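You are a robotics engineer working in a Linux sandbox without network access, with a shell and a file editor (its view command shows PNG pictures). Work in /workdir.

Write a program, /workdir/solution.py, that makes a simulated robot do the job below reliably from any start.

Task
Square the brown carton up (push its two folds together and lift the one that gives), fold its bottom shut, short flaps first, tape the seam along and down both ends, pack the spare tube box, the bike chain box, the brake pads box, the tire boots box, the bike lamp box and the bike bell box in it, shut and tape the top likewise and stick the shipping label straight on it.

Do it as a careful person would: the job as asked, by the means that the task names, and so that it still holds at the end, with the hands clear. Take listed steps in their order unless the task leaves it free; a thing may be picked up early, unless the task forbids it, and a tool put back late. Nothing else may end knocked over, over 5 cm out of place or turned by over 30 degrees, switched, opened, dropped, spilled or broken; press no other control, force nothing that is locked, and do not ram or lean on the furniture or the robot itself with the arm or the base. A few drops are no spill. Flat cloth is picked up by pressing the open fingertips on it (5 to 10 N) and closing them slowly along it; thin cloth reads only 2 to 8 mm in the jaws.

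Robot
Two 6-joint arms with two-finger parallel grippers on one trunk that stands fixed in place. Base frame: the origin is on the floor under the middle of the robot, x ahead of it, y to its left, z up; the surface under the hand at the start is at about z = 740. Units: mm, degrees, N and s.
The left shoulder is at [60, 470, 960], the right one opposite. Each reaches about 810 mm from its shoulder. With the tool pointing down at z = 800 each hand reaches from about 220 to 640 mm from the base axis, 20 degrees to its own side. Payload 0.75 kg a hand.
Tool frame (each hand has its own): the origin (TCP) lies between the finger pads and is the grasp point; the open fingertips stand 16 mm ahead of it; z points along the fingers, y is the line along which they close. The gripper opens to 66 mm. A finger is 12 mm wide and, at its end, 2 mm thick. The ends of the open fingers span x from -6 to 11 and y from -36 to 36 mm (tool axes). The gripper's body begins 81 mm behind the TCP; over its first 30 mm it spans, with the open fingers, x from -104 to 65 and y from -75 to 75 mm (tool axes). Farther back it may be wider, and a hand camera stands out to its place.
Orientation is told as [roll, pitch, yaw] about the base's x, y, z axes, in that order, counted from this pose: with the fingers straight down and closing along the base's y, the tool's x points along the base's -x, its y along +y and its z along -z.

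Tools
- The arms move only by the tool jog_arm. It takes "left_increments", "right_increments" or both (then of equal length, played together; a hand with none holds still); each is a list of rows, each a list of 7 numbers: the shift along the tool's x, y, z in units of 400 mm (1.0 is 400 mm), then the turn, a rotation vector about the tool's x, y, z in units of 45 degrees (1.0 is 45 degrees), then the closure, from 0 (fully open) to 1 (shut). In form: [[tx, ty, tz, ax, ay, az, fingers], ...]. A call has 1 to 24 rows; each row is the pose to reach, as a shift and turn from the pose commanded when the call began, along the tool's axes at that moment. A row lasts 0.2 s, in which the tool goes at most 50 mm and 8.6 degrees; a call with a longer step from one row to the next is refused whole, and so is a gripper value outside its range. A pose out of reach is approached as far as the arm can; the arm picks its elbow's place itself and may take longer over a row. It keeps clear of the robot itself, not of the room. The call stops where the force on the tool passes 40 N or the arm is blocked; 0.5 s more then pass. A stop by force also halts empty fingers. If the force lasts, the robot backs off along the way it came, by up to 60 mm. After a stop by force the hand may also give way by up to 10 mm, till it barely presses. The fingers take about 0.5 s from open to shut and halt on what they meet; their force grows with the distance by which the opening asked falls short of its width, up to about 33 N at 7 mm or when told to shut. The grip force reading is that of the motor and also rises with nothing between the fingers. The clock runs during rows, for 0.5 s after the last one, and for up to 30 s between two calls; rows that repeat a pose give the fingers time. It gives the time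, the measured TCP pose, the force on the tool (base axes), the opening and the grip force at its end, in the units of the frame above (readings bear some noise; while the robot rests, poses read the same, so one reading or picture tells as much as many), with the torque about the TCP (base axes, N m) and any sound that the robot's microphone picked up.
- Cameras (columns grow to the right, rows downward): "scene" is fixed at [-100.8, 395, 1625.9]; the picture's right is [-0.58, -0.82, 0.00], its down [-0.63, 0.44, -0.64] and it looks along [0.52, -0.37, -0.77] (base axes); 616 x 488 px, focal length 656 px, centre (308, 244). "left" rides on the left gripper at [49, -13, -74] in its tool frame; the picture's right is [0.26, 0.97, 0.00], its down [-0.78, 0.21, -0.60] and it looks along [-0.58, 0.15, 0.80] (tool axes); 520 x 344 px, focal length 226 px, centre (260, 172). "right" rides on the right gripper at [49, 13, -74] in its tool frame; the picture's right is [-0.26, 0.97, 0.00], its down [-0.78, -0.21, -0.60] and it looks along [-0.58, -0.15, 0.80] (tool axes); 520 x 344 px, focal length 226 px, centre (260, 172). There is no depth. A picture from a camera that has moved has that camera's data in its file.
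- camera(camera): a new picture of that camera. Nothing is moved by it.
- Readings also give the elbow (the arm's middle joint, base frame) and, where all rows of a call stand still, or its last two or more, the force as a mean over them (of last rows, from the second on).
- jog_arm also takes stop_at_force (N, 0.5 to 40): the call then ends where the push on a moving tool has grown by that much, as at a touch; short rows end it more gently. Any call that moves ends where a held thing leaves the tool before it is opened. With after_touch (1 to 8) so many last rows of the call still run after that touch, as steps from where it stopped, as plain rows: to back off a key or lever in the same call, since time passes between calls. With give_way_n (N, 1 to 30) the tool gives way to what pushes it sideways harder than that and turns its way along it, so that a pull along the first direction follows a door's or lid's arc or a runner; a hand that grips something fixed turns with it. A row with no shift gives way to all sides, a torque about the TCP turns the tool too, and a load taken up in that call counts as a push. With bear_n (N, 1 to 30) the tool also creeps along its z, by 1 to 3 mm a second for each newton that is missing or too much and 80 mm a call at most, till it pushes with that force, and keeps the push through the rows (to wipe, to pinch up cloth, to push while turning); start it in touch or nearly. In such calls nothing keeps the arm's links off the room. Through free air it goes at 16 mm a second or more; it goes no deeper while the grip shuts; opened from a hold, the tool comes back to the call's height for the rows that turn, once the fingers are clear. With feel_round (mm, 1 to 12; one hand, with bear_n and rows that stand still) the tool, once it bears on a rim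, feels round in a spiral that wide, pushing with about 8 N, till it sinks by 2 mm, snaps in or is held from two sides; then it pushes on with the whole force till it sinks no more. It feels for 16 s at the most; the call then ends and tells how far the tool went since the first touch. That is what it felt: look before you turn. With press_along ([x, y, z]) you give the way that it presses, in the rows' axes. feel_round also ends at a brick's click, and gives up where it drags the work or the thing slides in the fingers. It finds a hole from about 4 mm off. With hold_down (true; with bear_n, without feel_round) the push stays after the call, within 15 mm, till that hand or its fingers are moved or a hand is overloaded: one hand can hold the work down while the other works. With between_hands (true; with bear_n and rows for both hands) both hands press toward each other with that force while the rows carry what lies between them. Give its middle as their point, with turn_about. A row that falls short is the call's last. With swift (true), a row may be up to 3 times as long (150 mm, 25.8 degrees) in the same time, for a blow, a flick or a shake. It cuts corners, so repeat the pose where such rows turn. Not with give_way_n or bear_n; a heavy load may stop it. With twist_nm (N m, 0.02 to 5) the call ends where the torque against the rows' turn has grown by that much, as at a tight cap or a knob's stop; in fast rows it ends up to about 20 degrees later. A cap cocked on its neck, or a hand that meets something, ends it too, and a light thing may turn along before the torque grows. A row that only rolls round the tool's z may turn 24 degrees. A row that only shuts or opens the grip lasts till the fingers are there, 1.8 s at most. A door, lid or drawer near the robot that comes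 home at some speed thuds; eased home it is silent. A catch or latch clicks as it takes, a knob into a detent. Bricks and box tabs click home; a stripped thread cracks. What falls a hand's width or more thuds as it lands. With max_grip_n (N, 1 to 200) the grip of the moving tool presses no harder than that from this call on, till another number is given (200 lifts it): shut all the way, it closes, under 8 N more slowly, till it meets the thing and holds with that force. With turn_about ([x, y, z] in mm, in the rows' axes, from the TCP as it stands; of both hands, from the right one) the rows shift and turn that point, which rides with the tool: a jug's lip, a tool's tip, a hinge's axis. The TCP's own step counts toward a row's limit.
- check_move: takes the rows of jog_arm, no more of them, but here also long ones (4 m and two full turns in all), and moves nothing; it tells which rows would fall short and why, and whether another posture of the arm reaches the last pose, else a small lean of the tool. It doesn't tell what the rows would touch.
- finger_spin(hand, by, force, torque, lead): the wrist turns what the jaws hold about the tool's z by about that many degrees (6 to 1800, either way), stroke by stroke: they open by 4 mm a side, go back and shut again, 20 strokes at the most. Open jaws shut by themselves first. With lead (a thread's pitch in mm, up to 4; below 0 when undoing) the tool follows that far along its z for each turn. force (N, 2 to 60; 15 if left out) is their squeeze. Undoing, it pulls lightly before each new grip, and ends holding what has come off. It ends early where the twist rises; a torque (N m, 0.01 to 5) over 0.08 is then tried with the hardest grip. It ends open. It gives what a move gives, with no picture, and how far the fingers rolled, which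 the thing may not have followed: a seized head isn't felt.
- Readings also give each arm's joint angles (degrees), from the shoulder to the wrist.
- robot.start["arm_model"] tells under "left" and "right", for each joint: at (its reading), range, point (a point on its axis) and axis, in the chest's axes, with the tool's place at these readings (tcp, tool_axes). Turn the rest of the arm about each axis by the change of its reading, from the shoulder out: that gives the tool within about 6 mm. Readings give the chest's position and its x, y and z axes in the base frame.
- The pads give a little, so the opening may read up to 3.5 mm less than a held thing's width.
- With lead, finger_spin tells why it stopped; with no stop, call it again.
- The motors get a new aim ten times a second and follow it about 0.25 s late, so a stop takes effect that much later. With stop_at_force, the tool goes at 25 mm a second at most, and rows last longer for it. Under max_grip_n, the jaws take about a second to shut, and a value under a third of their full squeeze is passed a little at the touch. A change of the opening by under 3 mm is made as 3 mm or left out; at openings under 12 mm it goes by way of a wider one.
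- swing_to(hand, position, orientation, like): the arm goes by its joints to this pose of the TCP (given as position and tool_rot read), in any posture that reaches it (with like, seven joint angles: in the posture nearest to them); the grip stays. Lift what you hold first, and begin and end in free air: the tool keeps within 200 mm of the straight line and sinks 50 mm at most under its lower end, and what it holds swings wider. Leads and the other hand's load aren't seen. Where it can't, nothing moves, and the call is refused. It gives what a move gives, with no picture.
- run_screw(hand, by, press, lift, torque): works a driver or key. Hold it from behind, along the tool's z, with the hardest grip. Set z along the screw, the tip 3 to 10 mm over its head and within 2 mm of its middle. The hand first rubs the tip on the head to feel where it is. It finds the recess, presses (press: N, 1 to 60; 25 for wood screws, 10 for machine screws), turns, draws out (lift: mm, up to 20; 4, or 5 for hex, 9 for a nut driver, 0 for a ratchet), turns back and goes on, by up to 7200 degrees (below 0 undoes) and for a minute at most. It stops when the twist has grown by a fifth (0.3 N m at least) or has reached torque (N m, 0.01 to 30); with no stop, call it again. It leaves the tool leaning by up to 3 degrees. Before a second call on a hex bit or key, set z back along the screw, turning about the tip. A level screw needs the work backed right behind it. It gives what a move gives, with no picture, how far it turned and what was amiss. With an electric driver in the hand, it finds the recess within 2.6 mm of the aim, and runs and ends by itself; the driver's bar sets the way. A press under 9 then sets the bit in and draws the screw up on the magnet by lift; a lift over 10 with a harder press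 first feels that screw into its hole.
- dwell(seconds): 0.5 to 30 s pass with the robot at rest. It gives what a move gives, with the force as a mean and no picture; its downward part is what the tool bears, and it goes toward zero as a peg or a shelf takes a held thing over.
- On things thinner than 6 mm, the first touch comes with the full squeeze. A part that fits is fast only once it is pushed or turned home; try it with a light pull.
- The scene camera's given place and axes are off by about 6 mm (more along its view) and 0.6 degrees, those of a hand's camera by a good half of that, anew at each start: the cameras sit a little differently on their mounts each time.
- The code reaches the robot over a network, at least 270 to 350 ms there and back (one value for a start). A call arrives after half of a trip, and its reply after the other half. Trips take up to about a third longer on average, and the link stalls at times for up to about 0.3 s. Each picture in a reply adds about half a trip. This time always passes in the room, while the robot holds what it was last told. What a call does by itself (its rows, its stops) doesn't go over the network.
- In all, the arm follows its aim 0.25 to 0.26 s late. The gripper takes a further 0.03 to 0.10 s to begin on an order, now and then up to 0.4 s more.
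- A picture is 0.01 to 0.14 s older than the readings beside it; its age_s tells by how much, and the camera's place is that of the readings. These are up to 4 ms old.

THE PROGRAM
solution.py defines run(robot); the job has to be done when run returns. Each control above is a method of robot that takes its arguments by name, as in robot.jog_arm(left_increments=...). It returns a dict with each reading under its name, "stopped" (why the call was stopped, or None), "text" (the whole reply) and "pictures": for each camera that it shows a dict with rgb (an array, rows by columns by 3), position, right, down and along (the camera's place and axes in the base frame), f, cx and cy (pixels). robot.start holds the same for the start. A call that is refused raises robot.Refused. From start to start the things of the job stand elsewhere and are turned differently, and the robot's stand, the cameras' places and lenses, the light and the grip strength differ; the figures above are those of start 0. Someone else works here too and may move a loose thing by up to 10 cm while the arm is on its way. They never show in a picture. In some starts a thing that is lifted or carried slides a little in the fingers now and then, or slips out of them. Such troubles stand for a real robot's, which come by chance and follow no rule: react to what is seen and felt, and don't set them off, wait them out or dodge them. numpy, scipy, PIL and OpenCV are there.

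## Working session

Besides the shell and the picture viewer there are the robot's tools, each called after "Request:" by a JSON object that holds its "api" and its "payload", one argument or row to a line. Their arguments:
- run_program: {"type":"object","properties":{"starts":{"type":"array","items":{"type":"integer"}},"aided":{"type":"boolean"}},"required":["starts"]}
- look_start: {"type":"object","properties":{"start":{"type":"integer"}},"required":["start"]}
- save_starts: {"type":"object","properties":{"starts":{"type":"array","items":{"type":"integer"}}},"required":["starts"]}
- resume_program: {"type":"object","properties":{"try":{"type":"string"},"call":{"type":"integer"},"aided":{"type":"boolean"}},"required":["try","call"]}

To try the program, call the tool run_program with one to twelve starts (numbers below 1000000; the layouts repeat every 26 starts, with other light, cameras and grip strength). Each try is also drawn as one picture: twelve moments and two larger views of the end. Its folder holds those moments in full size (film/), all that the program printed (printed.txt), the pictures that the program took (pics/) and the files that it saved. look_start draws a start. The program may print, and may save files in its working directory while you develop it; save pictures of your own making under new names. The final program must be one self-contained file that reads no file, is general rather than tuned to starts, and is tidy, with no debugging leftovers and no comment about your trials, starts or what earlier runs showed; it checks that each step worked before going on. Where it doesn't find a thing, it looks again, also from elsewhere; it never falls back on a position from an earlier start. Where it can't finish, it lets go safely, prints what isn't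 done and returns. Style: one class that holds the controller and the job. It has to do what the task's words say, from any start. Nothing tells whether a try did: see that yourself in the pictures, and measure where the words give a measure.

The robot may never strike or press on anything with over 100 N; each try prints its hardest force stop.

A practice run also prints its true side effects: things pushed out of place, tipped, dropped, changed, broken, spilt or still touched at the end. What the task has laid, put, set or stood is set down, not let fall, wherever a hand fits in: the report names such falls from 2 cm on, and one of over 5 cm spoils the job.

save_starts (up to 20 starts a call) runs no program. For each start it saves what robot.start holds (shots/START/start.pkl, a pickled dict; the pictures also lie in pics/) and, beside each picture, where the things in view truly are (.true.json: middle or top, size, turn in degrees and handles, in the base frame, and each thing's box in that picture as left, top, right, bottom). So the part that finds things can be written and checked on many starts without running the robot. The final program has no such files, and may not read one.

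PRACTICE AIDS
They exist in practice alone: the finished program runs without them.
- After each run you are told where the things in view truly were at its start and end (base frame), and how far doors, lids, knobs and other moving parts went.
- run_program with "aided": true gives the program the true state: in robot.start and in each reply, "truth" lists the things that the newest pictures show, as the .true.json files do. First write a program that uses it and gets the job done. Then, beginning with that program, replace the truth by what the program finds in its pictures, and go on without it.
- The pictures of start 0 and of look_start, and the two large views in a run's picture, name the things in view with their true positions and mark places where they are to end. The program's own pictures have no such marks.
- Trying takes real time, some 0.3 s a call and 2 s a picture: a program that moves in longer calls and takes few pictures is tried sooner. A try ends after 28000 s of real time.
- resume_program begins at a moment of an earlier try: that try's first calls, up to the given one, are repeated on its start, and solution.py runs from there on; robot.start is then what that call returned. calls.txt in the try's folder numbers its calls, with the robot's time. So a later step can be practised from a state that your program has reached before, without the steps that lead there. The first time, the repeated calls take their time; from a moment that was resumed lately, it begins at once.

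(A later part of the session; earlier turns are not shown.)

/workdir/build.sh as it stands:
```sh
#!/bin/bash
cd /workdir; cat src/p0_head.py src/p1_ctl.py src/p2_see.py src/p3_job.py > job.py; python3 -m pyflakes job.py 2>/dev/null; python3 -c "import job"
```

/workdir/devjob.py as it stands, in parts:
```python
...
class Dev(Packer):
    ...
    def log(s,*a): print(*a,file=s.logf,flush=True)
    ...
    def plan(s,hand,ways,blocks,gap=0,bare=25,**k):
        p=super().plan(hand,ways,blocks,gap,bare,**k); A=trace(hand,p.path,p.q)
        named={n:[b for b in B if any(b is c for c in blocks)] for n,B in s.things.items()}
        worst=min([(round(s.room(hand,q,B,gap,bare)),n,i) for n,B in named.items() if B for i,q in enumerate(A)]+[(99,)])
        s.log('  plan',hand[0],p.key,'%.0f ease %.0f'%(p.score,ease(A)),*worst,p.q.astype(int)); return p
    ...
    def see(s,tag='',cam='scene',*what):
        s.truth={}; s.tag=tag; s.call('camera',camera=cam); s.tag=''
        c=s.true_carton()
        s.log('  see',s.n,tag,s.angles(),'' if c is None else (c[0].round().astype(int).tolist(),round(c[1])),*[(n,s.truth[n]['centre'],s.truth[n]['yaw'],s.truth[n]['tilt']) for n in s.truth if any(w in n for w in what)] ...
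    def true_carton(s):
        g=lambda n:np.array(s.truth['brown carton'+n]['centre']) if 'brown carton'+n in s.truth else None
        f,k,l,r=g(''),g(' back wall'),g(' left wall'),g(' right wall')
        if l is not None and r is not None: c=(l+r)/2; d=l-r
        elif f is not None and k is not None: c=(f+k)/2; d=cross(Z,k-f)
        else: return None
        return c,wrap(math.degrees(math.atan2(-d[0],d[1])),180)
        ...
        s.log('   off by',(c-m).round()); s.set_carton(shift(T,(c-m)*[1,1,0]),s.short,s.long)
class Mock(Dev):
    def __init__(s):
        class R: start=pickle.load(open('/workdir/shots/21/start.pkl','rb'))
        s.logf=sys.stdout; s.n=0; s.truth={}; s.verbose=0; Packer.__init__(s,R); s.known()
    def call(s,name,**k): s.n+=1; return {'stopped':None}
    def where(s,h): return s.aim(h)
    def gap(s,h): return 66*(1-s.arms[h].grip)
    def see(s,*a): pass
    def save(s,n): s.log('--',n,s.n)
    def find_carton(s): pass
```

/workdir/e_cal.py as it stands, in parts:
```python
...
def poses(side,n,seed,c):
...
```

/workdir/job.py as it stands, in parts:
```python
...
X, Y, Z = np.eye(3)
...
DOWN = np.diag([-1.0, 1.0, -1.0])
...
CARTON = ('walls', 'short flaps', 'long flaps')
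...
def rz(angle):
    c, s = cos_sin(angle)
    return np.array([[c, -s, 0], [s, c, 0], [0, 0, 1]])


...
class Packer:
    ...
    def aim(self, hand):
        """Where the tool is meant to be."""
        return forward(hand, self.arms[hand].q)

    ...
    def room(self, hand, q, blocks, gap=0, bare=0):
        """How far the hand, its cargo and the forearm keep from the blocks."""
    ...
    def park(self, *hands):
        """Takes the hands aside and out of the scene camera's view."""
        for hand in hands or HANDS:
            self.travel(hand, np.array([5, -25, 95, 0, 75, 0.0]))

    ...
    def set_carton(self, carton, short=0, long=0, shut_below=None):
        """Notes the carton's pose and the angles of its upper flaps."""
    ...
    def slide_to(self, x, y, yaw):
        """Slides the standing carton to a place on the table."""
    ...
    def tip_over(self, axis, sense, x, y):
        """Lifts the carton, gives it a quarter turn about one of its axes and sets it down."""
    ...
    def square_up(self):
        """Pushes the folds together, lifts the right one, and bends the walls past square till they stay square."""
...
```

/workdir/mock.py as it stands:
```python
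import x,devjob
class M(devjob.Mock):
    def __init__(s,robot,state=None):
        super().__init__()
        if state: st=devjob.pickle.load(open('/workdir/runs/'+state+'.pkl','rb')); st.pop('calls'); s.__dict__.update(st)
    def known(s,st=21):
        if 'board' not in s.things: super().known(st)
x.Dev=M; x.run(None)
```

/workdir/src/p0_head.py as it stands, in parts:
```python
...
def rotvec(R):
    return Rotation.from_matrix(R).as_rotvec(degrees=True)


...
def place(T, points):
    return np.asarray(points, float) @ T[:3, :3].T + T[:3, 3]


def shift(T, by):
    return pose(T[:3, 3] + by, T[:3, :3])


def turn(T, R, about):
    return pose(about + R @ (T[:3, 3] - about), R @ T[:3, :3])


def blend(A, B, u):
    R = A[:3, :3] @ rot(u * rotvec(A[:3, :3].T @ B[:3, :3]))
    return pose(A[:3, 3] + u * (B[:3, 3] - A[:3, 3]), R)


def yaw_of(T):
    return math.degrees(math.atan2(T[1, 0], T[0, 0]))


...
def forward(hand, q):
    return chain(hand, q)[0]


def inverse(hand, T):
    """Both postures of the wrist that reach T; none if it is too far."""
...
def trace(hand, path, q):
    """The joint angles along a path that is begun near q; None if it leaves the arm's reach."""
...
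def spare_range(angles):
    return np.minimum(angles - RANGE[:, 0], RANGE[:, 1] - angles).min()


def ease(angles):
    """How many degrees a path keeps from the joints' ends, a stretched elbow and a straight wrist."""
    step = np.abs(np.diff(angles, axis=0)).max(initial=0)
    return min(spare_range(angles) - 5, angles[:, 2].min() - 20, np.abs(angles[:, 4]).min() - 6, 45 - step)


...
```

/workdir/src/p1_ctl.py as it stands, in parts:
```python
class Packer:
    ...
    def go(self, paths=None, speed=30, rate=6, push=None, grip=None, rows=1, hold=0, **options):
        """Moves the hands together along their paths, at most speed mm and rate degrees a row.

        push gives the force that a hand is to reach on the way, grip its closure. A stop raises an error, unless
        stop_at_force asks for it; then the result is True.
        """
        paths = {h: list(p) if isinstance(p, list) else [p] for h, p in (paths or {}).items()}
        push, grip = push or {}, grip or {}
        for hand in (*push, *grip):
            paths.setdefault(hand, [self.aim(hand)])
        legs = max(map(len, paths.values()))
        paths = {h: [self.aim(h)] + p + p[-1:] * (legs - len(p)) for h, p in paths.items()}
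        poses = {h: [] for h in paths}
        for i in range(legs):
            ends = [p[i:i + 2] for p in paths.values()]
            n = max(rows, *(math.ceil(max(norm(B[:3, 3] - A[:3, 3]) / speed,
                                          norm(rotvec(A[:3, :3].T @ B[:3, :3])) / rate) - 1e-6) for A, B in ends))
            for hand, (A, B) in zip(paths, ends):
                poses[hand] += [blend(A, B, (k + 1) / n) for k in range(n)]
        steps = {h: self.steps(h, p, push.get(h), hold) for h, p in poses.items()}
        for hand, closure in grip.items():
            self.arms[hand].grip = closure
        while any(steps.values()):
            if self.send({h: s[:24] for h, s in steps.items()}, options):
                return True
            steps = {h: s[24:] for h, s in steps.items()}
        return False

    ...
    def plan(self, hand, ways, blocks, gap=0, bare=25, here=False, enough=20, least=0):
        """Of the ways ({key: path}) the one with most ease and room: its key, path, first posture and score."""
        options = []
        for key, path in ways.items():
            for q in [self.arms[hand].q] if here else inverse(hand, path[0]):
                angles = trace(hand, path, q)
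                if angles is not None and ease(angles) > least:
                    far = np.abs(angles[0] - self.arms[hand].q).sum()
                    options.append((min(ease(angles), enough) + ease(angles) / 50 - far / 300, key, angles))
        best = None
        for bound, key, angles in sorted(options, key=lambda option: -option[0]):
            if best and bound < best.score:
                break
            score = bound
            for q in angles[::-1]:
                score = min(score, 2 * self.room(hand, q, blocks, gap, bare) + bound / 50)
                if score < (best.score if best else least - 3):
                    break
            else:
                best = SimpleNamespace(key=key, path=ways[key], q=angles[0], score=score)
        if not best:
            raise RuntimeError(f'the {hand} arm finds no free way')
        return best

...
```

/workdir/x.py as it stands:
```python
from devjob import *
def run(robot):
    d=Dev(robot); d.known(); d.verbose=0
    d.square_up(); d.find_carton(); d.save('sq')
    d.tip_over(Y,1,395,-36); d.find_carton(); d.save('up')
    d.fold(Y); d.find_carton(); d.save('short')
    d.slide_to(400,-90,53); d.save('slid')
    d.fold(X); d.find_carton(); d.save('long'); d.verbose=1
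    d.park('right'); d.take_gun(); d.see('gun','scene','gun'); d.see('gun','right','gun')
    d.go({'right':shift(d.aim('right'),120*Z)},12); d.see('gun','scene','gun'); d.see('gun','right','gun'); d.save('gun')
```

```bash
cd /workdir; cat > s_mock.py <<'E'
from devjob import *
d=Mock(); d.square_up()
def plan(hand,ways,blocks,**k):
    for key,path in ways.items():
        for q in inverse(hand,path[0]):
            A=trace(hand,path,q)
            if A is not None and ease(A)>-15: print(hand,key,'%.0f'%ease(A),'range %.0f J5 %.0f step %.0f'%(spare_range(A),abs(A[:,4]).min(),abs(np.diff(A,axis=0)).max()),min([(round(d.room(hand,q,B,0,25)),n,i) for n,B in d.things.items() if n not in CARTON for i,q in enumerate(A)]),A[0].astype(int),A[-1].astype(int))
    return Dev.plan(d,hand,ways,blocks)
d.plan=plan
d.tip_over(Y,1,395,-36)
E
python3 s_mock.py
```

```text
  plan l 0 11 ease 11 99 [ 30  23 106  39  41   2]
  plan r 0 18 ease 19 99 [ 19  16 114  35  45  -4]
left (-180, 1) -10 range -5 J5 108 step 12 (-59, 'table', 12) [ 22  71  55  74 109  50] [ 31  71  92 133 126 107]
left (-180, -1) -8 range -3 J5 108 step 12 (-59, 'table', 12) [  22   69   56   74  109 -129] [ 31  71  90 133 125 -70]
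left (-165, 1) -9 range -4 J5 101 step 11 (-55, 'table', 12) [ 22  64  61  66 102  38] [ 28  72  83 122 125  97]
left (-165, -1) -10 range -5 J5 101 step 10 (-53, 'table', 12) [  22   62   63   66  101 -141] [ 28  72  82 122 125 -81]
left (-150, 1) -10 range -5 J5 91 step 9 (-49, 'table', 12) [22 56 69 61 92 27] [ 26  73  75 111 123  87]
left (-150, -1) -10 range -5 J5 91 step 9 (-40, 'table', 12) [  22   54   71   61   92 -152] [ 26  73  74 112 123 -90]
left (-135, 1) -10 range -5 J5 80 step 9 (-50, 'table', 12) [23 48 78 57 80 17] [ 24  72  69 101 121  79]
left (-135, -1) -10 range -5 J5 80 step 9 (-34, 'bike chain box', 12) [  24   46   80   57   80 -162] [ 24  72  68 102 121 -99]
left (-120, 1) -8 range -3 J5 67 step 9 (-49, 'table', 12) [25 40 88 56 68  6] [ 23  70  65  92 118  70]
left (-120, -1) -8 range -3 J5 67 step 10 (-10, 'bike chain box', 13) [  25   39   90   56   67 -173] [  23   70   64   92  118 -108]
left (-105, 1) -5 range -0 J5 53 step 12 (-29, 'table', 12) [27 33 98 58 54 -5] [ 22  67  63  83 114  60]
left (-105, -1) -15 range -10 J5 52 step 12 (30, 'bike chain box', 13) [  28   32   99 -120  -53   -5] [  22   66   63  -96 -114   61]
left (-90, 1) -0 range 5 J5 39 step 16 (-12, 'bike chain box', 13) [ 30  28 107  65  40 -21] [ 22  62  64  74 109  50]
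left (-90, -1) -10 range -5 J5 38 step 17 (45, 'bike chain box', 13) [  30   27  109 -112  -39  -22] [  22   61   65 -105 -109   51]
left (-75, 1) 6 range 11 J5 25 step 28 (0, 'bike chain box', 13) [ 33  24 116  85  27 -48] [ 22  56  68  67 102  40]
left (-75, -1) -2 range 3 J5 25 step 29 (60, 'bike bell box', 0) [ 34  24 117 -91 -27 -50] [  22   54   69 -112 -102   40]
left (-60, 1) -0 range 18 J5 16 step 45 (26, 'bike chain box', 13) [ 37  23 123 126  23 -95] [23 49 74 61 93 30]
left (-60, -1) 0 range 11 J5 15 step 45 (37, 'bike bell box', 0) [ 37  23 124 -50 -24 -98] [  23   47   75 -118  -93   30]
left (-45, 1) -8 range 8 J5 13 step 53 (57, 'bike bell box', 0) [  40   24  129  161   33 -136] [24 41 81 57 82 20]
left (-45, -1) -6 range 22 J5 13 step 51 (6, 'bike bell box', 0) [  41   25  129  -17  -35 -137] [  24   40   83 -122  -82   20]
left (-30, 1) -13 range -8 J5 13 step 54 (37, 'bike bell box', 0) [  44   29  132  176   50 -157] [26 34 90 55 70 11]
left (-30, -1) -10 range 14 J5 14 step 55 (-7, 'bike bell box', 0) [  44   31  132   -2  -52 -157] [  26   32   92 -124  -69   11]
left (-15, -1) -5 range 1 J5 13 step 50 (-26, 'table', 0) [  46   38  132    2  -70 -170] [  28   25  101 -124  -56    0]
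left (0, 1) -10 range -5 J5 13 step 55 (14, 'bike bell box', 0) [ 47  45 130   4 -86   0] [  31   21  108 -120  -42  168]
  plan l (-75, 1) -0 ease 6 0 bike chain box 13 [ 33  24 116  85  27 -48]
right (-180, 1) -11 range -6 J5 111 step 12 (-59, 'table', 12) [  14   65   66   67  113 -136] [ 21  70  98 121 131 -75]
right (-180, -1) -11 range -6 J5 111 step 12 (-59, 'table', 12) [ 14  67  65  66 113  42] [ 21  69  99 121 132 103]
right (0, 1) -9 range -4 J5 21 step 39 (-46, 'table', 0) [ 35  47 138 172  96   0] [ 21  15 117  60  46 158]
right (0, -1) -0 range 5 J5 21 step 38 (20, 'table', 0) [ 35  45 139  -7 -95   0] [  21   16  115 -120  -47  159]
right (15, 1) -12 range -7 J5 20 step 38 (-26, 'table', 0) [ 34  37 141 170  78  10] [ 19  21 108  54  60 172]
right (15, 1) 0 range 5 J5 20 step 38 (-26, 'table', 0) [  34   37  141   -9  -78 -169] [  19   21  108 -125  -60   -7]
right (15, -1) -7 range -2 J5 20 step 39 (37, 'gun', 0) [  34   36  141  170   77 -169] [ 19  22 106  53  60  -7]
right (15, -1) -12 range -7 J5 20 step 39 (37, 'gun', 0) [ 34  36 141  -9 -77  10] [  19   22  106 -126  -60  172]
right (30, 1) 6 range 19 J5 21 step 39 (2, 'table', 0) [  32   28  141  -15  -59 -155] [  17   28   99 -127  -73    3]
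right (30, -1) -0 range 5 J5 21 step 38 (43, 'gun', 0) [  32   27  141  163   57 -155] [17 29 98 52 73  3]
right (45, 1) 7 range 18 J5 21 step 38 (36, 'table', 0) [  30   22  138  -29  -41 -134] [  16   36   91 -126  -85   13]
right (45, -1) 6 range 20 J5 21 step 39 (32, 'gun', 13) [  29   21  137  148   40 -133] [16 37 89 53 85 13]
right (60, 1) 3 range 8 J5 22 step 37 (48, 'gun', 13) [ 26  19 133 -58 -31 -99] [  15   43   83 -123  -96   23]
right (60, -1) 8 range 23 J5 23 step 37 (-3, 'gun', 13) [ 26  19 131 118  30 -96] [15 45 82 56 96 23]
right (75, 1) -6 range -1 J5 30 step 28 (31, 'gun', 13) [ 23  19 125 -93 -33 -58] [  15   50   77 -118 -105   33]
right (75, -1) 11 range 16 J5 31 step 27 (-18, 'gun', 13) [ 23  20 123  84  33 -56] [ 15  52  77  61 105  33]
right (90, 1) -13 range -8 J5 42 step 17 (14, 'gun', 13) [  21   23  116 -113  -43  -30] [  15   57   73 -112 -113   44]
right (90, -1) 5 range 10 J5 42 step 17 (-23, 'gun', 13) [ 20  24 114  65  44 -29] [ 15  58  73  67 113  43]
right (105, -1) -0 range 5 J5 56 step 12 (-29, 'table', 12) [ 18  30 105  56  57 -12] [ 15  63  72  74 119  53]
right (120, -1) -4 range 1 J5 69 step 10 (-49, 'table', 12) [17 37 95 53 70  0] [ 15  67  73  83 123  63]
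right (135, 1) -6 range -1 J5 82 step 9 (-48, 'gun', 13) [  16   43   88   53   83 -169] [  16   69   77   92  126 -105]
right (135, -1) -6 range -1 J5 82 step 9 (-50, 'table', 12) [16 44 86 53 83 10] [ 16  69  77  91 126  73]
right (150, 1) -8 range -3 J5 93 step 10 (-53, 'gun', 11) [  15   51   79   56   94 -159] [ 17  70  82 101 129 -95]
right (150, -1) -8 range -3 J5 94 step 10 (-56, 'gun', 12) [15 52 78 55 94 20] [ 17  70  83 100 129  82]
right (165, 1) -10 range -5 J5 103 step 11 (-53, 'table', 12) [  15   58   72   60  104 -148] [ 19  70  89 111 130 -85]
right (165, -1) -10 range -5 J5 103 step 11 (-55, 'table', 12) [ 14  60  70  60 104  31] [ 19  70  91 110 131  92]
  plan r (45, 1) 6 ease 7 36 table 0 [  30   22  138  -29  -41 -134]
```

```bash
cd /workdir; python3 - <<'P'
s=open('src/p0_head.py').read()
s=s.replace('''def yaw_of(T):''','''def stretch(A, B, speed, rate):
    """In how many steps of at most speed mm and rate degrees A becomes B."""
    angle = math.degrees(math.acos(min(1, max(-1, ((A[:3, :3] * B[:3, :3]).sum() - 1) / 2))))
    return max(1, math.ceil(max(norm(B[:3, 3] - A[:3, 3]) / speed, angle / rate) - 1e-4))


def between(A, B, n):
    return [blend(A, B, k / n) for k in range(1, n)] + [B]


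def dense(path):
    return path[:1] + [T for A, B in zip(path, path[1:]) for T in between(A, B, stretch(A, B, 36, 12))]


def yaw_of(T):''')
open('src/p0_head.py','w').write(s)
s=open('src/p1_ctl.py').read()
s=s.replace('''            n = max(rows, *(math.ceil(max(norm(B[:3, 3] - A[:3, 3]) / speed,
                                          norm(rotvec(A[:3, :3].T @ B[:3, :3])) / rate) - 1e-6) for A, B in ends))
            for hand, (A, B) in zip(paths, ends):
                poses[hand] += [blend(A, B, (k + 1) / n) for k in range(n)]''','''            n = max(rows, *(stretch(A, B, speed, rate) for A, B in ends))
            for hand, (A, B) in zip(paths, ends):
                poses[hand] += between(A, B, n)''')
s=s.replace('''            for q in [self.arms[hand].q] if here else inverse(hand, path[0]):
                angles = trace(hand, path, q)''','''            poses = dense(path)
            for q in [self.arms[hand].q] if here else inverse(hand, path[0]):
                angles = trace(hand, poses, q)''')
open('src/p1_ctl.py','w').write(s)
s=open('devjob.py').read()
s=s.replace("A=trace(hand,p.path,p.q)","A=trace(hand,dense(p.path),p.q)")
open('devjob.py','w').write(s)
P
./build.sh; python3 mock.py | grep plan
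```

```text
  plan l 0 20 ease 21 99 [ 30  23 106  39  41   2]
  plan r 0 20 ease 28 99 [ 19  16 114  35  45  -4]
  plan l (-60, 1) 9 ease 10 26 bike chain box 16 [ 37  23 123 126  23 -95]
  plan r (45, 1) 6 ease 7 36 table 0 [  30   22  138  -29  -41 -134]
  plan l (0, -1) 6 ease 20 3 long flaps 12 [ 25   9 107  64  54 -10]
  plan r (16, 1) 9 ease 23 5 long flaps 9 [ 14  11 106  60  72  -2]
  plan l (-45, 1) 16 ease 16 44 platform 7 [24 40 81 57 83 21]
  plan r (-75, -1) 16 ease 17 44 gun 7 [ 35  20 146  -8 -66  12]
  plan l (32, 1) 19 ease 20 99 [ 29  44  54  64  76 140]
  plan r (32, -1) 20 ease 29 99 [ 25 -15 141 -89 -39  11]
  plan r (8, -15) 5 ease 15 23 feeder 4 [  17    4  121   -4   45 -154]
```

Request:
{"api": "run_program", "payload": {
  "starts": [21],
  "aided": true
}}

```text
start 21: the program crashed; ended at 87 s after 34 calls; force stops 0; side effects: none; picture: runs/041_start21/film.png
truly, at the start (base frame, mm): brown carton middle [405.0, 35.0, 742.0], turned -90.0 degrees; spare tube box middle [535.0, 345.0, 760.0], turned -4.0 degrees; brown carton inside top [360.0, 35.0, 823.0], turned -90.0 degrees; bike chain box middle [525.0, 240.0, 752.0], turned 3.0 degrees; brake pads box middle [410.0, 350.0, 751.0], turned 5.0 degrees; tire boots box middle [405.0, 245.0, 751.0], turned -6.0 degrees; bike lamp box middle [305.0, 345.0, 757.0], turned -86.0 degrees; bike bell box middle [305.0, 240.0, 759.0], turned -95.0 degrees; shipping label middle [490.0, -500.0, 815.0], turned -90.0 degrees; brown carton back bottom flap middle [314.0, -125.0, 751.0], turned to 0.0 degrees (shut 90.0, open 0.0); brown carton back wall middle [405.0, -125.0, 751.0], turned to 178.0 degrees (shut 90.0, open 0.0); brown carton front bottom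 flap middle [314.0, 35.0, 742.0], turned to 0.0 degrees (shut 90.0, open 0.0); brown carton left bottom flap middle [318.0, 70.0, 748.0], turned to 0.0 degrees (shut 90.0, open 0.0); brown carton back top flap middle [496.0, -125.0, 751.0], turned to 0.0 degrees (shut 90.0, open 0.0); brown carton left wall middle [405.0, 70.0, 748.0], turned to 2.0 degrees (shut 90.0, open 0.0); brown carton front top flap middle [496.0, 35.0, 742.0], turned to 0.0 degrees (shut 90.0, open 0.0)
truly, at the end (base frame, mm): brown carton middle [403.0, -45.0, 742.0], turned -91.0 degrees; spare tube box middle [535.0, 345.0, 760.0], turned -4.0 degrees; bike chain box middle [525.0, 240.0, 752.0], turned 3.0 degrees; brake pads box middle [410.0, 350.0, 751.0], turned 5.0 degrees; tire boots box middle [405.0, 246.0, 751.0], turned -5.0 degrees; bike lamp box middle [305.0, 345.0, 757.0], turned -86.0 degrees; bike bell box middle [305.0, 240.0, 759.0], turned -95.0 degrees; shipping label middle [490.0, -500.0, 815.0], turned -90.0 degrees; brown carton left wall middle [405.0, 76.0, 823.0], turned to 93.5 degrees (shut 90.0, open 0.0); brown carton left top flap middle [493.0, 75.0, 823.0], turned to -0.0 degrees (shut 90.0, open 0.0); brown carton left bottom flap middle [318.0, 78.0, 823.0], turned to -0.0 degrees (shut 90.0, open 0.0); brown carton right wall middle [402.0, -157.0, 824.0], turned to 93.5 degrees (shut 90.0, open 0.0); brown carton right top flap middle [489.0, -159.0, 823.0], turned to -0.0 degrees (shut 90.0, open 0.0); brown carton back wall middle [404.0, -35.0, 905.0], turned to 86.5 degrees (shut 90.0, open 0.0); brown carton right bottom flap middle [314.0, -156.0, 823.0], turned to -0.0 degrees (shut 90.0, open 0.0); brown carton back top flap middle [495.0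, -37.0, 905.0], turned to 0.1 degrees (shut 90.0, open 0.0)
truly, parts that move: brown carton back bottom flap turns from 90 (shut) to 0 (open) degrees: 0 at the start, 0 to 0.2 on the way, 0.2 at the end; brown carton back wall turns from 90 (shut) to 0 (open) degrees: 178 at the start, 45 to 178 on the way, 86.5 at the end; brown carton front bottom flap turns from 90 (shut) to 0 (open) degrees: 0 at the start, 0 to 0.2 on the way, 0.2 at the end; brown carton left bottom flap turns from 90 (shut) to 0 (open) degrees: 0 at the start, 0 to 0 on the way, -0 at the end; brown carton back top flap turns from 90 (shut) to 0 (open) degrees: 0 at the start, 0 to 0.1 on the way, 0.1 at the end; brown carton left wall turns from 90 (shut) to 0 (open) degrees: 2 at the start, 2 to 135 on the way, 93.5 at the end; brown carton front top flap turns from 90 (shut) to 0 (open) degrees: 0 at the start, 0 to 0.3 on the way, 0.3 at the end; brown carton left top flap turns from 90 (shut) to 0 (open) degrees: 0 at the start, 0 to 0 on the way, -0 at the end
Traceback (most recent call last):
  File "/workdir/x.py", line 5, in run
    d.tip_over(Y,1,395,-36); d.find_carton(); d.save('up')
    ~~~~~~~~~~^^^^^^^^^^^^^
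  File "/workdir/job.py", line 606, in tip_over
    self.carry(frames + [shift(turned[-1], over + Z * sunk[-1])], axis, 10)
    ~~~~~~~~~~^^^^^^^^^^^^^^^^^^^^^^^^^^^^^^^^^^^^^^^^^^^^^^^^^^^^^^^^^^^^^
  File "/workdir/job.py", line 567, in carry
    plans, sides = self.plan_carry(frames, axis, depth), self.sides(axis)
                   ~~~~~~~~~~~~~~~^^^^^^^^^^^^^^^^^^^^^
  File "/workdir/job.py", line 562, in plan_carry
    plans[hand] = self.plan(hand, ways, self.world(*CARTON))
                  ~~~~~~~~~^^^^^^^^^^^^^^^^^^^^^^^^^^^^^^^^^
  File "/workdir/devjob.py", line 44, in plan
    p=super().plan(hand,ways,blocks,gap,bare,**k); A=trace(hand,dense(p.path),p.q)
  File "/workdir/job.py", line 491, in plan
    raise RuntimeError(f'the {hand} arm finds no free way')
RuntimeError: the left arm finds no free way
```

```bash
cd /workdir; cat runs/041_start21/log.txt; cat > s_mock.py <<'E'
from devjob import *
d=Mock(); d.__dict__.update(pickle.load(open('runs/041_start21/sq.pkl','rb'))); print(d.carton)
def plan(hand,ways,blocks,**k):
    for key,path in ways.items():
        for q in inverse(hand,path[0]):
            A=trace(hand,dense(path),q)
            if A is not None and ease(A)>-3: print(hand,key,'%.0f'%ease(A),'range %.0f J5 %.0f step %.0f'%(spare_range(A),abs(A[:,4]).min(),abs(np.diff(A,axis=0)).max()),min([(round(d.room(hand,q,B,0,25)),n,i) for n,B in d.things.items() if n not in CARTON for i,q in enumerate(A)]),A[0].astype(int),A[-1].astype(int))
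    return Dev.plan(d,hand,ways,blocks)
d.plan=plan
d.tip_over(Y,1,395,-36)
E
python3 s_mock.py 2>&1 | head -30
```

```text
  plan l 0 20 ease 21 99 [ 30  23 106  39  41   2]
  plan r 0 20 ease 28 99 [ 19  16 114  35  45  -4]
  see 34 find ktf=0 kw=86 lbf=0 ltf=0 lw=93 rbf=0 rtf=0 ([404, -40, 824], 84)
   off by [-2. -5.  0.]
SAVED sq call 34
[[  0.   -1.   -0.1 398.5]
 [  0.    0.1  -1.  -90.2]
 [  1.    0.    0.  823. ]
 [  0.    0.    0.    1. ]]
left (-135, 1) 2 range 7 J5 29 step 29 (-101, 'platform', 16) [  81   31  115 -117   37  -68] [  82   62  102 -144  109   24]
left (-120, 1) 9 range 14 J5 30 step 30 (-79, 'platform', 16) [  82   31  108  -87   35 -106] [  81   55  112 -148  100   14]
left (-120, -1) -1 range 4 J5 30 step 30 (-72, 'platform', 16) [  82   31  106   94  -35 -109] [  81   53  113   31 -101   14]
left (-105, 1) 13 range 18 J5 29 step 29 (-55, 'platform', 16) [  83   33   98  -64   44 -138] [  81   47  119 -151   89    3]
left (-105, -1) 11 range 16 J5 29 step 29 (-41, 'platform', 16) [  83   34   96  116  -44 -140] [ 81  46 120  28 -89   3]
left (-90, 1) -3 range 2 J5 30 step 30 (-51, 'platform', 16) [ 84  38  86 127 -57  19] [ 80  39 123  29 -75 171]
left (-90, -1) -2 range 3 J5 30 step 30 (-22, 'platform', 16) [ 84  40  84 -51  58  18] [  80   37  124 -150   74  171]
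left (-75, 1) 12 range 17 J5 30 step 29 (-48, 'platform', 16) [ 85  46  73 132 -73   3] [ 81  31 124  34 -59 156]
left (-75, -1) 13 range 18 J5 30 step 29 (-11, 'platform', 16) [ 85  47  70 -47  73   2] [  81   30  124 -145   58  155]
left (-60, 1) 6 range 11 J5 30 step 30 (-33, 'platform', 16) [ 86  55  57 132 -88 -10] [ 81  26 122  46 -44 134]
left (-60, -1) 6 range 11 J5 30 step 30 (-23, 'platform', 0) [ 86  57  54 -47  89 -11] [  81   25  121 -131   43  132]
Traceback (most recent call last):
  File "/workdir/s_mock.py", line 10, in <module>
    d.tip_over(Y,1,395,-36)
    ~~~~~~~~~~^^^^^^^^^^^^^
  File "/workdir/job.py", line 606, in tip_over
    self.carry(frames + [shift(turned[-1], over + Z * sunk[-1])], axis, 10)
    ~~~~~~~~~~^^^^^^^^^^^^^^^^^^^^^^^^^^^^^^^^^^^^^^^^^^^^^^^^^^^^^^^^^^^^^
  File "/workdir/job.py", line 567, in carry
    plans, sides = self.plan_carry(frames, axis, depth), self.sides(axis)
                   ~~~~~~~~~~~~~~~^^^^^^^^^^^^^^^^^^^^^
  File "/workdir/job.py", line 562, in plan_carry
    plans[hand] = self.plan(hand, ways, self.world(*CARTON))
                  ~~~~~~~~~^^^^^^^^^^^^^^^^^^^^^^^^^^^^^^^^^
  File "/workdir/s_mock.py", line 8, in plan
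    return Dev.plan(d,hand,ways,blocks)
```

```bash
cd /workdir; python3 - <<'P'
s=open('devjob.py').read()
a=s.index("    def true_carton(s):"); b=s.index("class Mock")
s=s[:a]+'''    def true_carton(s,S=None):
        S=s.carton if S is None else S
        P=np.array([t['pivot'] if 'flap' in n else t['centre'] for n,t in s.truth.items() if n.startswith('brown carton') and 'inside' not in n])
        if S is None or len(P)<3: return None
        M=np.array([o*(81.5 if o[0] else 116.5)+Z*z for o in (X,-X,Y,-Y) for z in ((0,-50.5,-101) if o[0] else (-3.5,-50.5,-97.5))]); c=place(S,-50.5*Z)
        f=lambda x:turn(shift(S,[x[0],x[1],x[3]]),rz(x[2]),c+[x[0],x[1],0])
        def res(x):
            D=P[:,None]-place(f(x),M); return D[np.arange(len(P)),norm(D,axis=2).argmin(1)].ravel()
        r=min((least_squares(res,[0,0,a,0]) for a in (0,-25,25)),key=lambda r:r.cost); return f(r.x),r.x,np.sqrt(np.mean(r.fun**2))
    def find_carton(s):
        s.see('find')
        if s.true_carton() is None: s.park(); s.see('find')
        T,x,_=s.true_carton(); s.set_carton(shift(T,-x[3]*Z),s.short,s.long)
'''+s[b:]
s=s.replace("'' if c is None else (c[0].round().astype(int).tolist(),round(c[1]))","'' if c is None else 'carton off %s rms %.1f'%(c[1],c[2])")
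open('devjob.py','w').write(s)
P
sed -i "s/d=Dev(robot); d.known(); d.verbose=0/d=Dev(robot); d.known(); d.verbose=0/" x.py
```

```text
(no output)
```

Request:
{"api": "run_program", "payload": {
  "starts": [21],
  "aided": true
}}

```text
start 21: the program crashed; ended at 194 s after 80 calls; force stops 0; side effects: none; picture: runs/042_start21/film.png
truly, at the start (base frame, mm): brown carton middle [405.0, 35.0, 742.0], turned -90.0 degrees; spare tube box middle [535.0, 345.0, 760.0], turned -4.0 degrees; brown carton inside top [360.0, 35.0, 823.0], turned -90.0 degrees; bike chain box middle [525.0, 240.0, 752.0], turned 3.0 degrees; brake pads box middle [410.0, 350.0, 751.0], turned 5.0 degrees; tire boots box middle [405.0, 245.0, 751.0], turned -6.0 degrees; bike lamp box middle [305.0, 345.0, 757.0], turned -86.0 degrees; bike bell box middle [305.0, 240.0, 759.0], turned -95.0 degrees; shipping label middle [490.0, -500.0, 815.0], turned -90.0 degrees; brown carton back bottom flap middle [314.0, -125.0, 751.0], turned to 0.0 degrees (shut 90.0, open 0.0); brown carton back wall middle [405.0, -125.0, 751.0], turned to 178.0 degrees (shut 90.0, open 0.0); brown carton front bottom flap middle [314.0, 35.0, 742.0], turned to 0.0 degrees (shut 90.0, open 0.0); brown carton left bottom flap middle [318.0, 70.0, 748.0], turned to 0.0 degrees (shut 90.0, open 0.0); brown carton back top flap middle [496.0, -125.0, 751.0], turned to 0.0 degrees (shut 90.0, open 0.0); brown carton left wall middle [405.0, 70.0, 748.0], turned to 2.0 degrees (shut 90.0, open 0.0); brown carton front top flap middle [496.0, 35.0, 742.0], turned to 0.0 degrees (shut 90.0, open 0.0)
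truly, at the end (base frame, mm): brown carton middle [316.0, -34.0, 871.0], turned -90.0 degrees; spare tube box middle [535.0, 345.0, 760.0], turned -4.0 degrees; brown carton inside top [398.0, -33.0, 916.0], turned -90.0 degrees; bike chain box middle [525.0, 240.0, 752.0], turned 3.0 degrees; brake pads box middle [410.0, 350.0, 751.0], turned 5.0 degrees; tire boots box middle [405.0, 246.0, 751.0], turned -5.0 degrees; bike lamp box middle [305.0, 345.0, 757.0], turned -86.0 degrees; bike bell box middle [305.0, 240.0, 759.0], turned -95.0 degrees; shipping label middle [490.0, -500.0, 815.0], turned -90.0 degrees; brown carton left wall middle [397.0, 80.0, 871.0], turned to 87.5 degrees (shut 90.0, open 0.0); brown carton left bottom flap middle [396.0, 40.0, 910.0], turned to 101.5 degrees (shut 90.0, open 0.0); brown carton left top flap middle [397.0, 80.0, 784.0], turned to -0.0 degrees (shut 90.0, open 0.0); brown carton back wall middle [480.0, -39.0, 871.0], turned to 92.5 degrees (shut 90.0, open 0.0); brown carton back bottom flap middle [481.0, -39.0, 963.0], turned to -1.5 degrees (shut 90.0, open 0.0); brown carton front bottom flap middle [316.0, -34.0, 963.0], turned to 0.1 degrees (shut 90.0, open 0.0); brown carton back top flap middle [478.0, -39.0, 780.0], turned to 2.1 degrees (shut 90.0, open 0.0)
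truly, parts that move: brown carton back bottom flap turns from 90 (shut) to 0 (open) degrees: 0 at the start, -1.5 to 0.2 on the way, -1.5 at the end; brown carton back wall turns from 90 (shut) to 0 (open) degrees: 178 at the start, 45 to 178 on the way, 92.5 at the end; brown carton front bottom flap turns from 90 (shut) to 0 (open) degrees: 0 at the start, 0 to 0.1 on the way, 0.1 at the end; brown carton left bottom flap turns from 90 (shut) to 0 (open) degrees: 0 at the start, 0 to 163.9 on the way, 101.5 at the end; brown carton back top flap turns from 90 (shut) to 0 (open) degrees: 0 at the start, 0 to 2.1 on the way, 2.1 at the end; brown carton left wall turns from 90 (shut) to 0 (open) degrees: 2 at the start, 2 to 135 on the way, 87.5 at the end; brown carton front top flap turns from 90 (shut) to 0 (open) degrees: 0 at the start, 0 to 0.4 on the way, 0.4 at the end; brown carton left top flap turns from 90 (shut) to 0 (open) degrees: 0 at the start, 0 to 0 on the way, -0 at the end
Traceback (most recent call last):
  File "/workdir/x.py", line 7, in run
    d.slide_to(400,-90,53); d.save('slid')
    ~~~~~~~~~~^^^^^^^^^^^^
  File "/workdir/job.py", line 591, in slide_to
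    self.carry(frames, Y if abs(frames[2][1, 1]) > 0.7 else X, 4, 40)
    ~~~~~~~~~~^^^^^^^^^^^^^^^^^^^^^^^^^^^^^^^^^^^^^^^^^^^^^^^^^^^^^^^
  File "/workdir/job.py", line 573, in carry
    self.both(plans)
    ~~~~~~~~~^^^^^^^
  File "/workdir/job.py", line 535, in both
    self.travel(second, plans[second].q)
    ~~~~~~~~~~~^^^^^^^^^^^^^^^^^^^^^^^^^
  File "/workdir/job.py", line 517, in travel
    self.swing(hand, np.array(stop))
    ~~~~~~~~~~^^^^^^^^^^^^^^^^^^^^^^
  File "/workdir/job.py", line 444, in swing
    reply = self.call('swing_to', hand=hand, position=T[:3, 3].tolist(), orientation=angles.tolist(),
  File "/workdir/devjob.py", line 31, in call
    r=super().call(name,**k); s.n+=1; s.note(r)
  File "/workdir/job.py", line 340, in call
    reply = getattr(self.robot, name)(**arguments)
Refused: it found no way there; nothing moved
```

```bash
cd /workdir; ./last.sh 4 0.85
```

```text
runs/042_start21
  plan l 0 20 ease 21 99 [ 30  23 106  39  41   2]
  plan r 0 20 ease 28 99 [ 19  16 114  35  45  -4]
  see 34 find ktf=0 kw=86 lbf=0 ltf=0 lw=93 rbf=0 rtf=0 carton off [-3.2 -7.4 -0.1  0.2] rms 1.8
SAVED sq call 34
  plan l (-60, 1) 9 ease 9 26 bike chain box 16 [ 38  23 122 127  23 -95]
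  plan r (45, 1) 7 ease 8 36 table 0 [  29   21  140  -30  -42 -135]
  see 47 find kw=92 lbf=0 ltf=0 lw=87 rbf=0 rtf=0 rw=87 carton off [ 0.5 -0.9 -0.4  0.8] rms 0.9
SAVED up call 47
  plan l (0, -1) 6 ease 20 3 long flaps 12 [ 25  10 106  64  55 -10]
  plan r (16, 1) 9 ease 24 5 long flaps 9 [ 13  11 106  60  72  -2]
  see 73 find kbf=-1 kw=92 fbf=0 lbf=101 lw=87 rbf=101 rtf=0 carton off [2.2 0.4 0.1 0.7] rms 1.0
SAVED short call 73
  plan l (-45, 1) 15 ease 15 44 platform 7 [24 41 80 56 84 22]
  plan r (-75, -1) 16 ease 17 44 gun 7 [ 35  20 146  -8 -66  12]
  File "/workdir/x.py", line 7, in run
    d.slide_to(400,-90,53); d.save('slid')
    ~~~~~~~~~~^^^^^^^^^^^^
  File "/workdir/job.py", line 591, in slide_to
    self.carry(frames, Y if abs(frames[2][1, 1]) > 0.7 else X, 4, 40)
```

View /workdir/v/a.png

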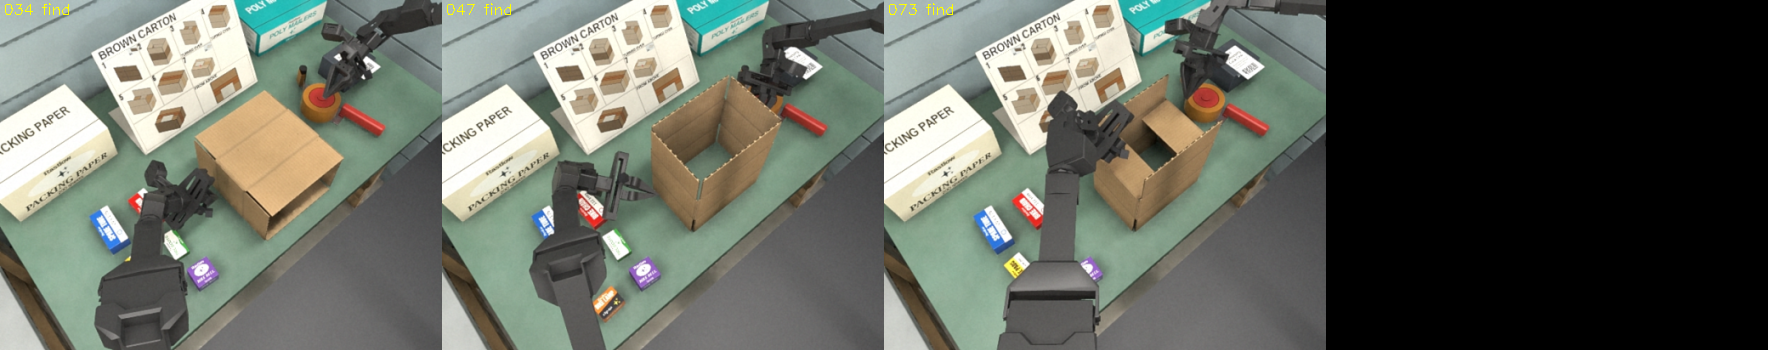

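```bash
cd /workdir; cat > s_mock.py <<'E'
from devjob import *
d=Mock(); d.__dict__.update(pickle.load(open('runs/042_start21/short.pkl','rb'))); d.n=73
def call(name,**k):
    d.n+=1; print(d.n,name,*[np.array(v) for kk,v in k.items() if 'incr' not in kk]); return {'stopped':None}
d.call=call
print(d.arms['right'].q,d.aim('right')[:3,3])
d.slide_to(400,-90,53)
E
python3 s_mock.py 2>&1 | head -14; tail -n 8 runs/042_start21/calls.txt | cut -c1-250
```

```text
[27.9 20.5 80.6 38.1 77.4 25.3] [ 417.9 -144.3 1003.8]
  plan l (-45, 1) 15 ease 15 44 platform 7 [24 41 80 56 84 22]
  plan r (-75, -1) 16 ease 17 44 gun 7 [ 35  20 146  -8 -66  12]
74 jog_arm
75 swing_to left [423.8 117.9 997. ] [-49.6  26.2  -7.4] [25.4 29.1  0.  76.4 55.  83.1 18.6]
76 swing_to left [405.4 126.7 881.8] [-43.2  41.1  -3.9] [25.4 41.   0.  80.3 54.9 83.2 18.7]
77 swing_to right [ 362.1 -174.9 1246.9] [ 47.  -12.4  -2. ] [29.3 -5.6  0.  72.9 34.2 77.9 29.3]
78 swing_to right [ 474.7 -172.1 1157.5] [ 52.  -37.6 -22.1] [32.2 -4.1  0.  95.7 18.5 29.2 24.4]
79 swing_to right [ 482.3 -179.8 1124.4] [ 77.3 -66.8 -44.4] [ 34.9  -3.9   0.  117.8   2.9 -18.9  20.1]
80 swing_to right [ 378.2 -175.7 1113.6] [ 162.2  -69.2 -111.4] [ 37.5  -3.6   0.  139.9 -12.5 -67.   15.7]
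81 swing_to right [ 369.3 -182.4  886.7] [ 49.4 -73.   -1.4] [ 37.5  21.3   0.  146.4 -12.5 -67.   15.7]
82 jog_arm
83 jog_arm
84 jog_arm
72 183.4 s jog_arm
73 183.7 s camera
74 185.0 s jog_arm
75 186.6 s swing_to
76 187.8 s swing_to
77 189.5 s swing_to
78 191.5 s swing_to
79 193.5 s swing_to
```

```bash
cd /workdir; cp x.py x_keep.py; cat > x.py <<'E'
from devjob import *
def run(robot):
    d=Dev(robot); d.verbose=0; d.park()
    def sw(q):
        T=forward('right',q)
        try: r=robot.swing_to(hand='right',position=T[:3,3].tolist(),orientation=Rotation.from_matrix(T[:3,:3]@DOWN).as_euler('xyz',degrees=True).tolist(),like=np.insert(q,2,0).tolist())
        except robot.Refused as e: return 'X'
        return 'o' if abs(np.delete(r['right_joint angles'],2)-q).max()<8 else 'f'
    for j6 in (0,20,45,70,90,135,170):
        d.log(j6,*['%d%s'%(j5,sw(np.array([10,-10,110.,0,j5,j6]))) for j5 in (-30,-45,-55,-65,-75,-85,-95,-103,-40)])
    sw(np.array([10,-10,70.,0,40,0]))
    for j6 in (0,45,90,135,170):
        d.log(j6,*['%d%s'%(j5,sw(np.array([10,-10,60.,0,j5,j6]))) for j5 in (70,85,95,105,115,123,70)])
E
```

```text
(no output)
```

Request:
{"api": "run_program", "payload": {
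  "starts": [21],
  "aided": true
}}

```text
start 21: the program ran to its end; ended at 74 s after 102 calls; force stops 0; side effects: none; picture: runs/043_start21/film.png
truly, at the start (base frame, mm): brown carton middle [405.0, 35.0, 742.0], turned -90.0 degrees; spare tube box middle [535.0, 345.0, 760.0], turned -4.0 degrees; brown carton inside top [360.0, 35.0, 823.0], turned -90.0 degrees; bike chain box middle [525.0, 240.0, 752.0], turned 3.0 degrees; brake pads box middle [410.0, 350.0, 751.0], turned 5.0 degrees; tire boots box middle [405.0, 245.0, 751.0], turned -6.0 degrees; bike lamp box middle [305.0, 345.0, 757.0], turned -86.0 degrees; bike bell box middle [305.0, 240.0, 759.0], turned -95.0 degrees; shipping label middle [490.0, -500.0, 815.0], turned -90.0 degrees; brown carton back bottom flap middle [314.0, -125.0, 751.0], turned to 0.0 degrees (shut 90.0, open 0.0); brown carton back wall middle [405.0, -125.0, 751.0], turned to 178.0 degrees (shut 90.0, open 0.0); brown carton front bottom flap middle [314.0, 35.0, 742.0], turned to 0.0 degrees (shut 90.0, open 0.0); brown carton left bottom flap middle [318.0, 70.0, 748.0], turned to 0.0 degrees (shut 90.0, open 0.0); brown carton back top flap middle [496.0, -125.0, 751.0], turned to 0.0 degrees (shut 90.0, open 0.0); brown carton left wall middle [405.0, 70.0, 748.0], turned to 2.0 degrees (shut 90.0, open 0.0); brown carton front top flap middle [496.0, 35.0, 742.0], turned to 0.0 degrees (shut 90.0, open 0.0)
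truly, at the end (base frame, mm): brown carton middle [405.0, 35.0, 742.0], turned -90.0 degrees; spare tube box middle [535.0, 345.0, 760.0], turned -4.0 degrees; brown carton inside top [360.0, 35.0, 823.0], turned -90.0 degrees; bike chain box middle [525.0, 240.0, 752.0], turned 3.0 degrees; brake pads box middle [410.0, 350.0, 751.0], turned 5.0 degrees; tire boots box middle [405.0, 245.0, 751.0], turned -6.0 degrees; bike lamp box middle [305.0, 345.0, 757.0], turned -86.0 degrees; bike bell box middle [305.0, 240.0, 759.0], turned -95.0 degrees; shipping label middle [490.0, -500.0, 815.0], turned -90.0 degrees
truly, parts that move: brown carton back bottom flap turns from 90 (shut) to 0 (open) degrees: 0 at the start, 0 to 0 on the way, 0 at the end; brown carton back wall turns from 90 (shut) to 0 (open) degrees: 178 at the start, 178 to 178 on the way, 178 at the end; brown carton front bottom flap turns from 90 (shut) to 0 (open) degrees: 0 at the start, 0 to 0 on the way, 0 at the end; brown carton left bottom flap turns from 90 (shut) to 0 (open) degrees: 0 at the start, 0 to 0 on the way, 0 at the end; brown carton back top flap turns from 90 (shut) to 0 (open) degrees: 0 at the start, 0 to 0 on the way, 0 at the end; brown carton left wall turns from 90 (shut) to 0 (open) degrees: 2 at the start, 2 to 2 on the way, 2 at the end; brown carton front top flap turns from 90 (shut) to 0 (open) degrees: 0 at the start, 0 to 0 on the way, 0 at the end
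```

```bash
cd /workdir; ./last.sh
```

```text
runs/043_start21
0 -30X -45X -55X -65X -75X -85X -95X -103X -40X
20 -30X -45X -55X -65X -75X -85X -95X -103X -40X
45 -30X -45X -55X -65X -75X -85X -95X -103X -40X
70 -30X -45X -55X -65X -75X -85X -95X -103X -40X
90 -30X -45X -55X -65X -75X -85X -95X -103X -40X
135 -30X -45X -55X -65X -75X -85X -95X -103X -40X
170 -30X -45X -55X -65X -75X -85X -95X -103X -40X
0 70o 85o 95o 105o 115o 123o 70o
45 70o 85o 95o 105o 115o 123o 70o
90 70o 85o 95o 105o 115o 123o 70o
135 70o 85o 95o 105o 115o 123o 70o
170 70o 85o 95o 105o 115o 123o 70o
```

```bash
cd /workdir; cat > x.py <<'E'
from devjob import *
def run(robot):
    d=Dev(robot); d.verbose=0; d.park()
    def sw(q):
        T=forward('right',q)
        try: r=robot.swing_to(hand='right',position=T[:3,3].tolist(),orientation=Rotation.from_matrix(T[:3,:3]@DOWN).as_euler('xyz',degrees=True).tolist(),like=np.insert(q,2,0).tolist())
        except robot.Refused as e: return 'X(%d,%.1f)'%(T[2,3],T[2,2])
        return 'o' if abs(np.delete(r['right_joint angles'],2)-q).max()<8 else 'f'
    for j2,j3 in ((-10,110),(0,140),(20,135),(-30,90)):
      for j6 in (0,90,170):
        sw(np.array([10,-10,110.,0,50,j6]))
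        d.log(j2,j3,j6,*['%d%s'%(j5,sw(np.array([10,j2,j3,0,j5,j6+0.]))) for j5 in (20,5,-10,-20,-30,-45,-55,-65,-75,-85,-95,-50,-20,10)])
E
```

```text
(no output)
```

Request:
{"api": "resume_program", "payload": {
  "try": "runs/043_start21",
  "call": 1
}}

```text
start 21: the program ran to its end; ended at 265 s after 183 calls; force stops 13, the hardest at 156 N; side effects: none; picture: runs/044_start21/film.png
truly, at the start (base frame, mm): brown carton middle [405.0, 35.0, 742.0], turned -90.0 degrees; spare tube box middle [535.0, 345.0, 760.0], turned -4.0 degrees; brown carton inside top [360.0, 35.0, 823.0], turned -90.0 degrees; bike chain box middle [525.0, 240.0, 752.0], turned 3.0 degrees; brake pads box middle [410.0, 350.0, 751.0], turned 5.0 degrees; tire boots box middle [405.0, 245.0, 751.0], turned -6.0 degrees; bike lamp box middle [305.0, 345.0, 757.0], turned -86.0 degrees; bike bell box middle [305.0, 240.0, 759.0], turned -95.0 degrees; shipping label middle [490.0, -500.0, 815.0], turned -90.0 degrees; brown carton back bottom flap middle [314.0, -125.0, 751.0], turned to 0.0 degrees (shut 90.0, open 0.0); brown carton back wall middle [405.0, -125.0, 751.0], turned to 178.0 degrees (shut 90.0, open 0.0); brown carton front bottom flap middle [314.0, 35.0, 742.0], turned to 0.0 degrees (shut 90.0, open 0.0); brown carton left bottom flap middle [318.0, 70.0, 748.0], turned to 0.0 degrees (shut 90.0, open 0.0); brown carton back top flap middle [496.0, -125.0, 751.0], turned to 0.0 degrees (shut 90.0, open 0.0); brown carton left wall middle [405.0, 70.0, 748.0], turned to 2.0 degrees (shut 90.0, open 0.0); brown carton front top flap middle [496.0, 35.0, 742.0], turned to 0.0 degrees (shut 90.0, open 0.0)
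truly, at the end (base frame, mm): brown carton middle [405.0, 35.0, 742.0], turned -90.0 degrees; spare tube box middle [535.0, 345.0, 760.0], turned -4.0 degrees; brown carton inside top [360.0, 35.0, 823.0], turned -90.0 degrees; bike chain box middle [525.0, 240.0, 752.0], turned 3.0 degrees; brake pads box middle [410.0, 350.0, 751.0], turned 5.0 degrees; tire boots box middle [405.0, 245.0, 751.0], turned -6.0 degrees; bike lamp box middle [305.0, 345.0, 757.0], turned -86.0 degrees; bike bell box middle [305.0, 240.0, 759.0], turned -95.0 degrees; shipping label middle [548.0, -488.0, 815.0], turned -120.0 degrees
truly, parts that move: brown carton back bottom flap turns from 90 (shut) to 0 (open) degrees: 0 at the start, 0 to 0 on the way, 0 at the end; brown carton back wall turns from 90 (shut) to 0 (open) degrees: 178 at the start, 178 to 178 on the way, 178 at the end; brown carton front bottom flap turns from 90 (shut) to 0 (open) degrees: 0 at the start, 0 to 0 on the way, 0 at the end; brown carton left bottom flap turns from 90 (shut) to 0 (open) degrees: 0 at the start, 0 to 0 on the way, 0 at the end; brown carton back top flap turns from 90 (shut) to 0 (open) degrees: 0 at the start, 0 to 0 on the way, 0 at the end; brown carton left wall turns from 90 (shut) to 0 (open) degrees: 2 at the start, 2 to 2 on the way, 2 at the end; brown carton front top flap turns from 90 (shut) to 0 (open) degrees: 0 at the start, 0 to 0 on the way, 0 at the end
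```

```bash
cd /workdir; ./last.sh
```

```text
runs/044_start21
-10 110 0 20o 5o -10o -20o -30o -45o -55o -65o -75o -85o -95o -50o -20o 10o
-10 110 90 20o 5o -10o -20o -30o -45o -55o -65o -75o -85o -95o -50o -20o 10o
-10 110 170 20o 5o -10o -20o -30o -45o -55o -65o -75o -85o -95o -50o -20o 10o
0 140 0 20o 5o -10o -20o -30o -45o -55o -65o -75o -85o -95o -50o -20o 10o
0 140 90 20o 5o -10o -20o -30o -45o -55o -65o -75o -85o -95o -50o -20o 10o
0 140 170 20o 5o -10o -20o -30o -45o -55o -65o -75o -85o -95o -50o -20o 10o
20 135 0 20o 5o -10o -20o -30o -45o -55o -65o -75o -85o -95o -50o -20o 10f
20 135 90 20o 5f -10f -20f -30f -45f -55o -65o -75o -85o -95o -50o -20o 10o
20 135 170 20o 5o -10o -20o -30o -45o -55o -65o -75o -85o -95o -50o -20o 10o
-30 90 0 20o 5o -10o -20o -30o -45o -55o -65o -75o -85o -95o -50o -20o 10o
-30 90 90 20o 5o -10o -20o -30o -45o -55o -65o -75o -85o -95o -50o -20o 10o
-30 90 170 20o 5o -10o -20o -30o -45o -55o -65o -75o -85o -95o -50o -20o 10o
```

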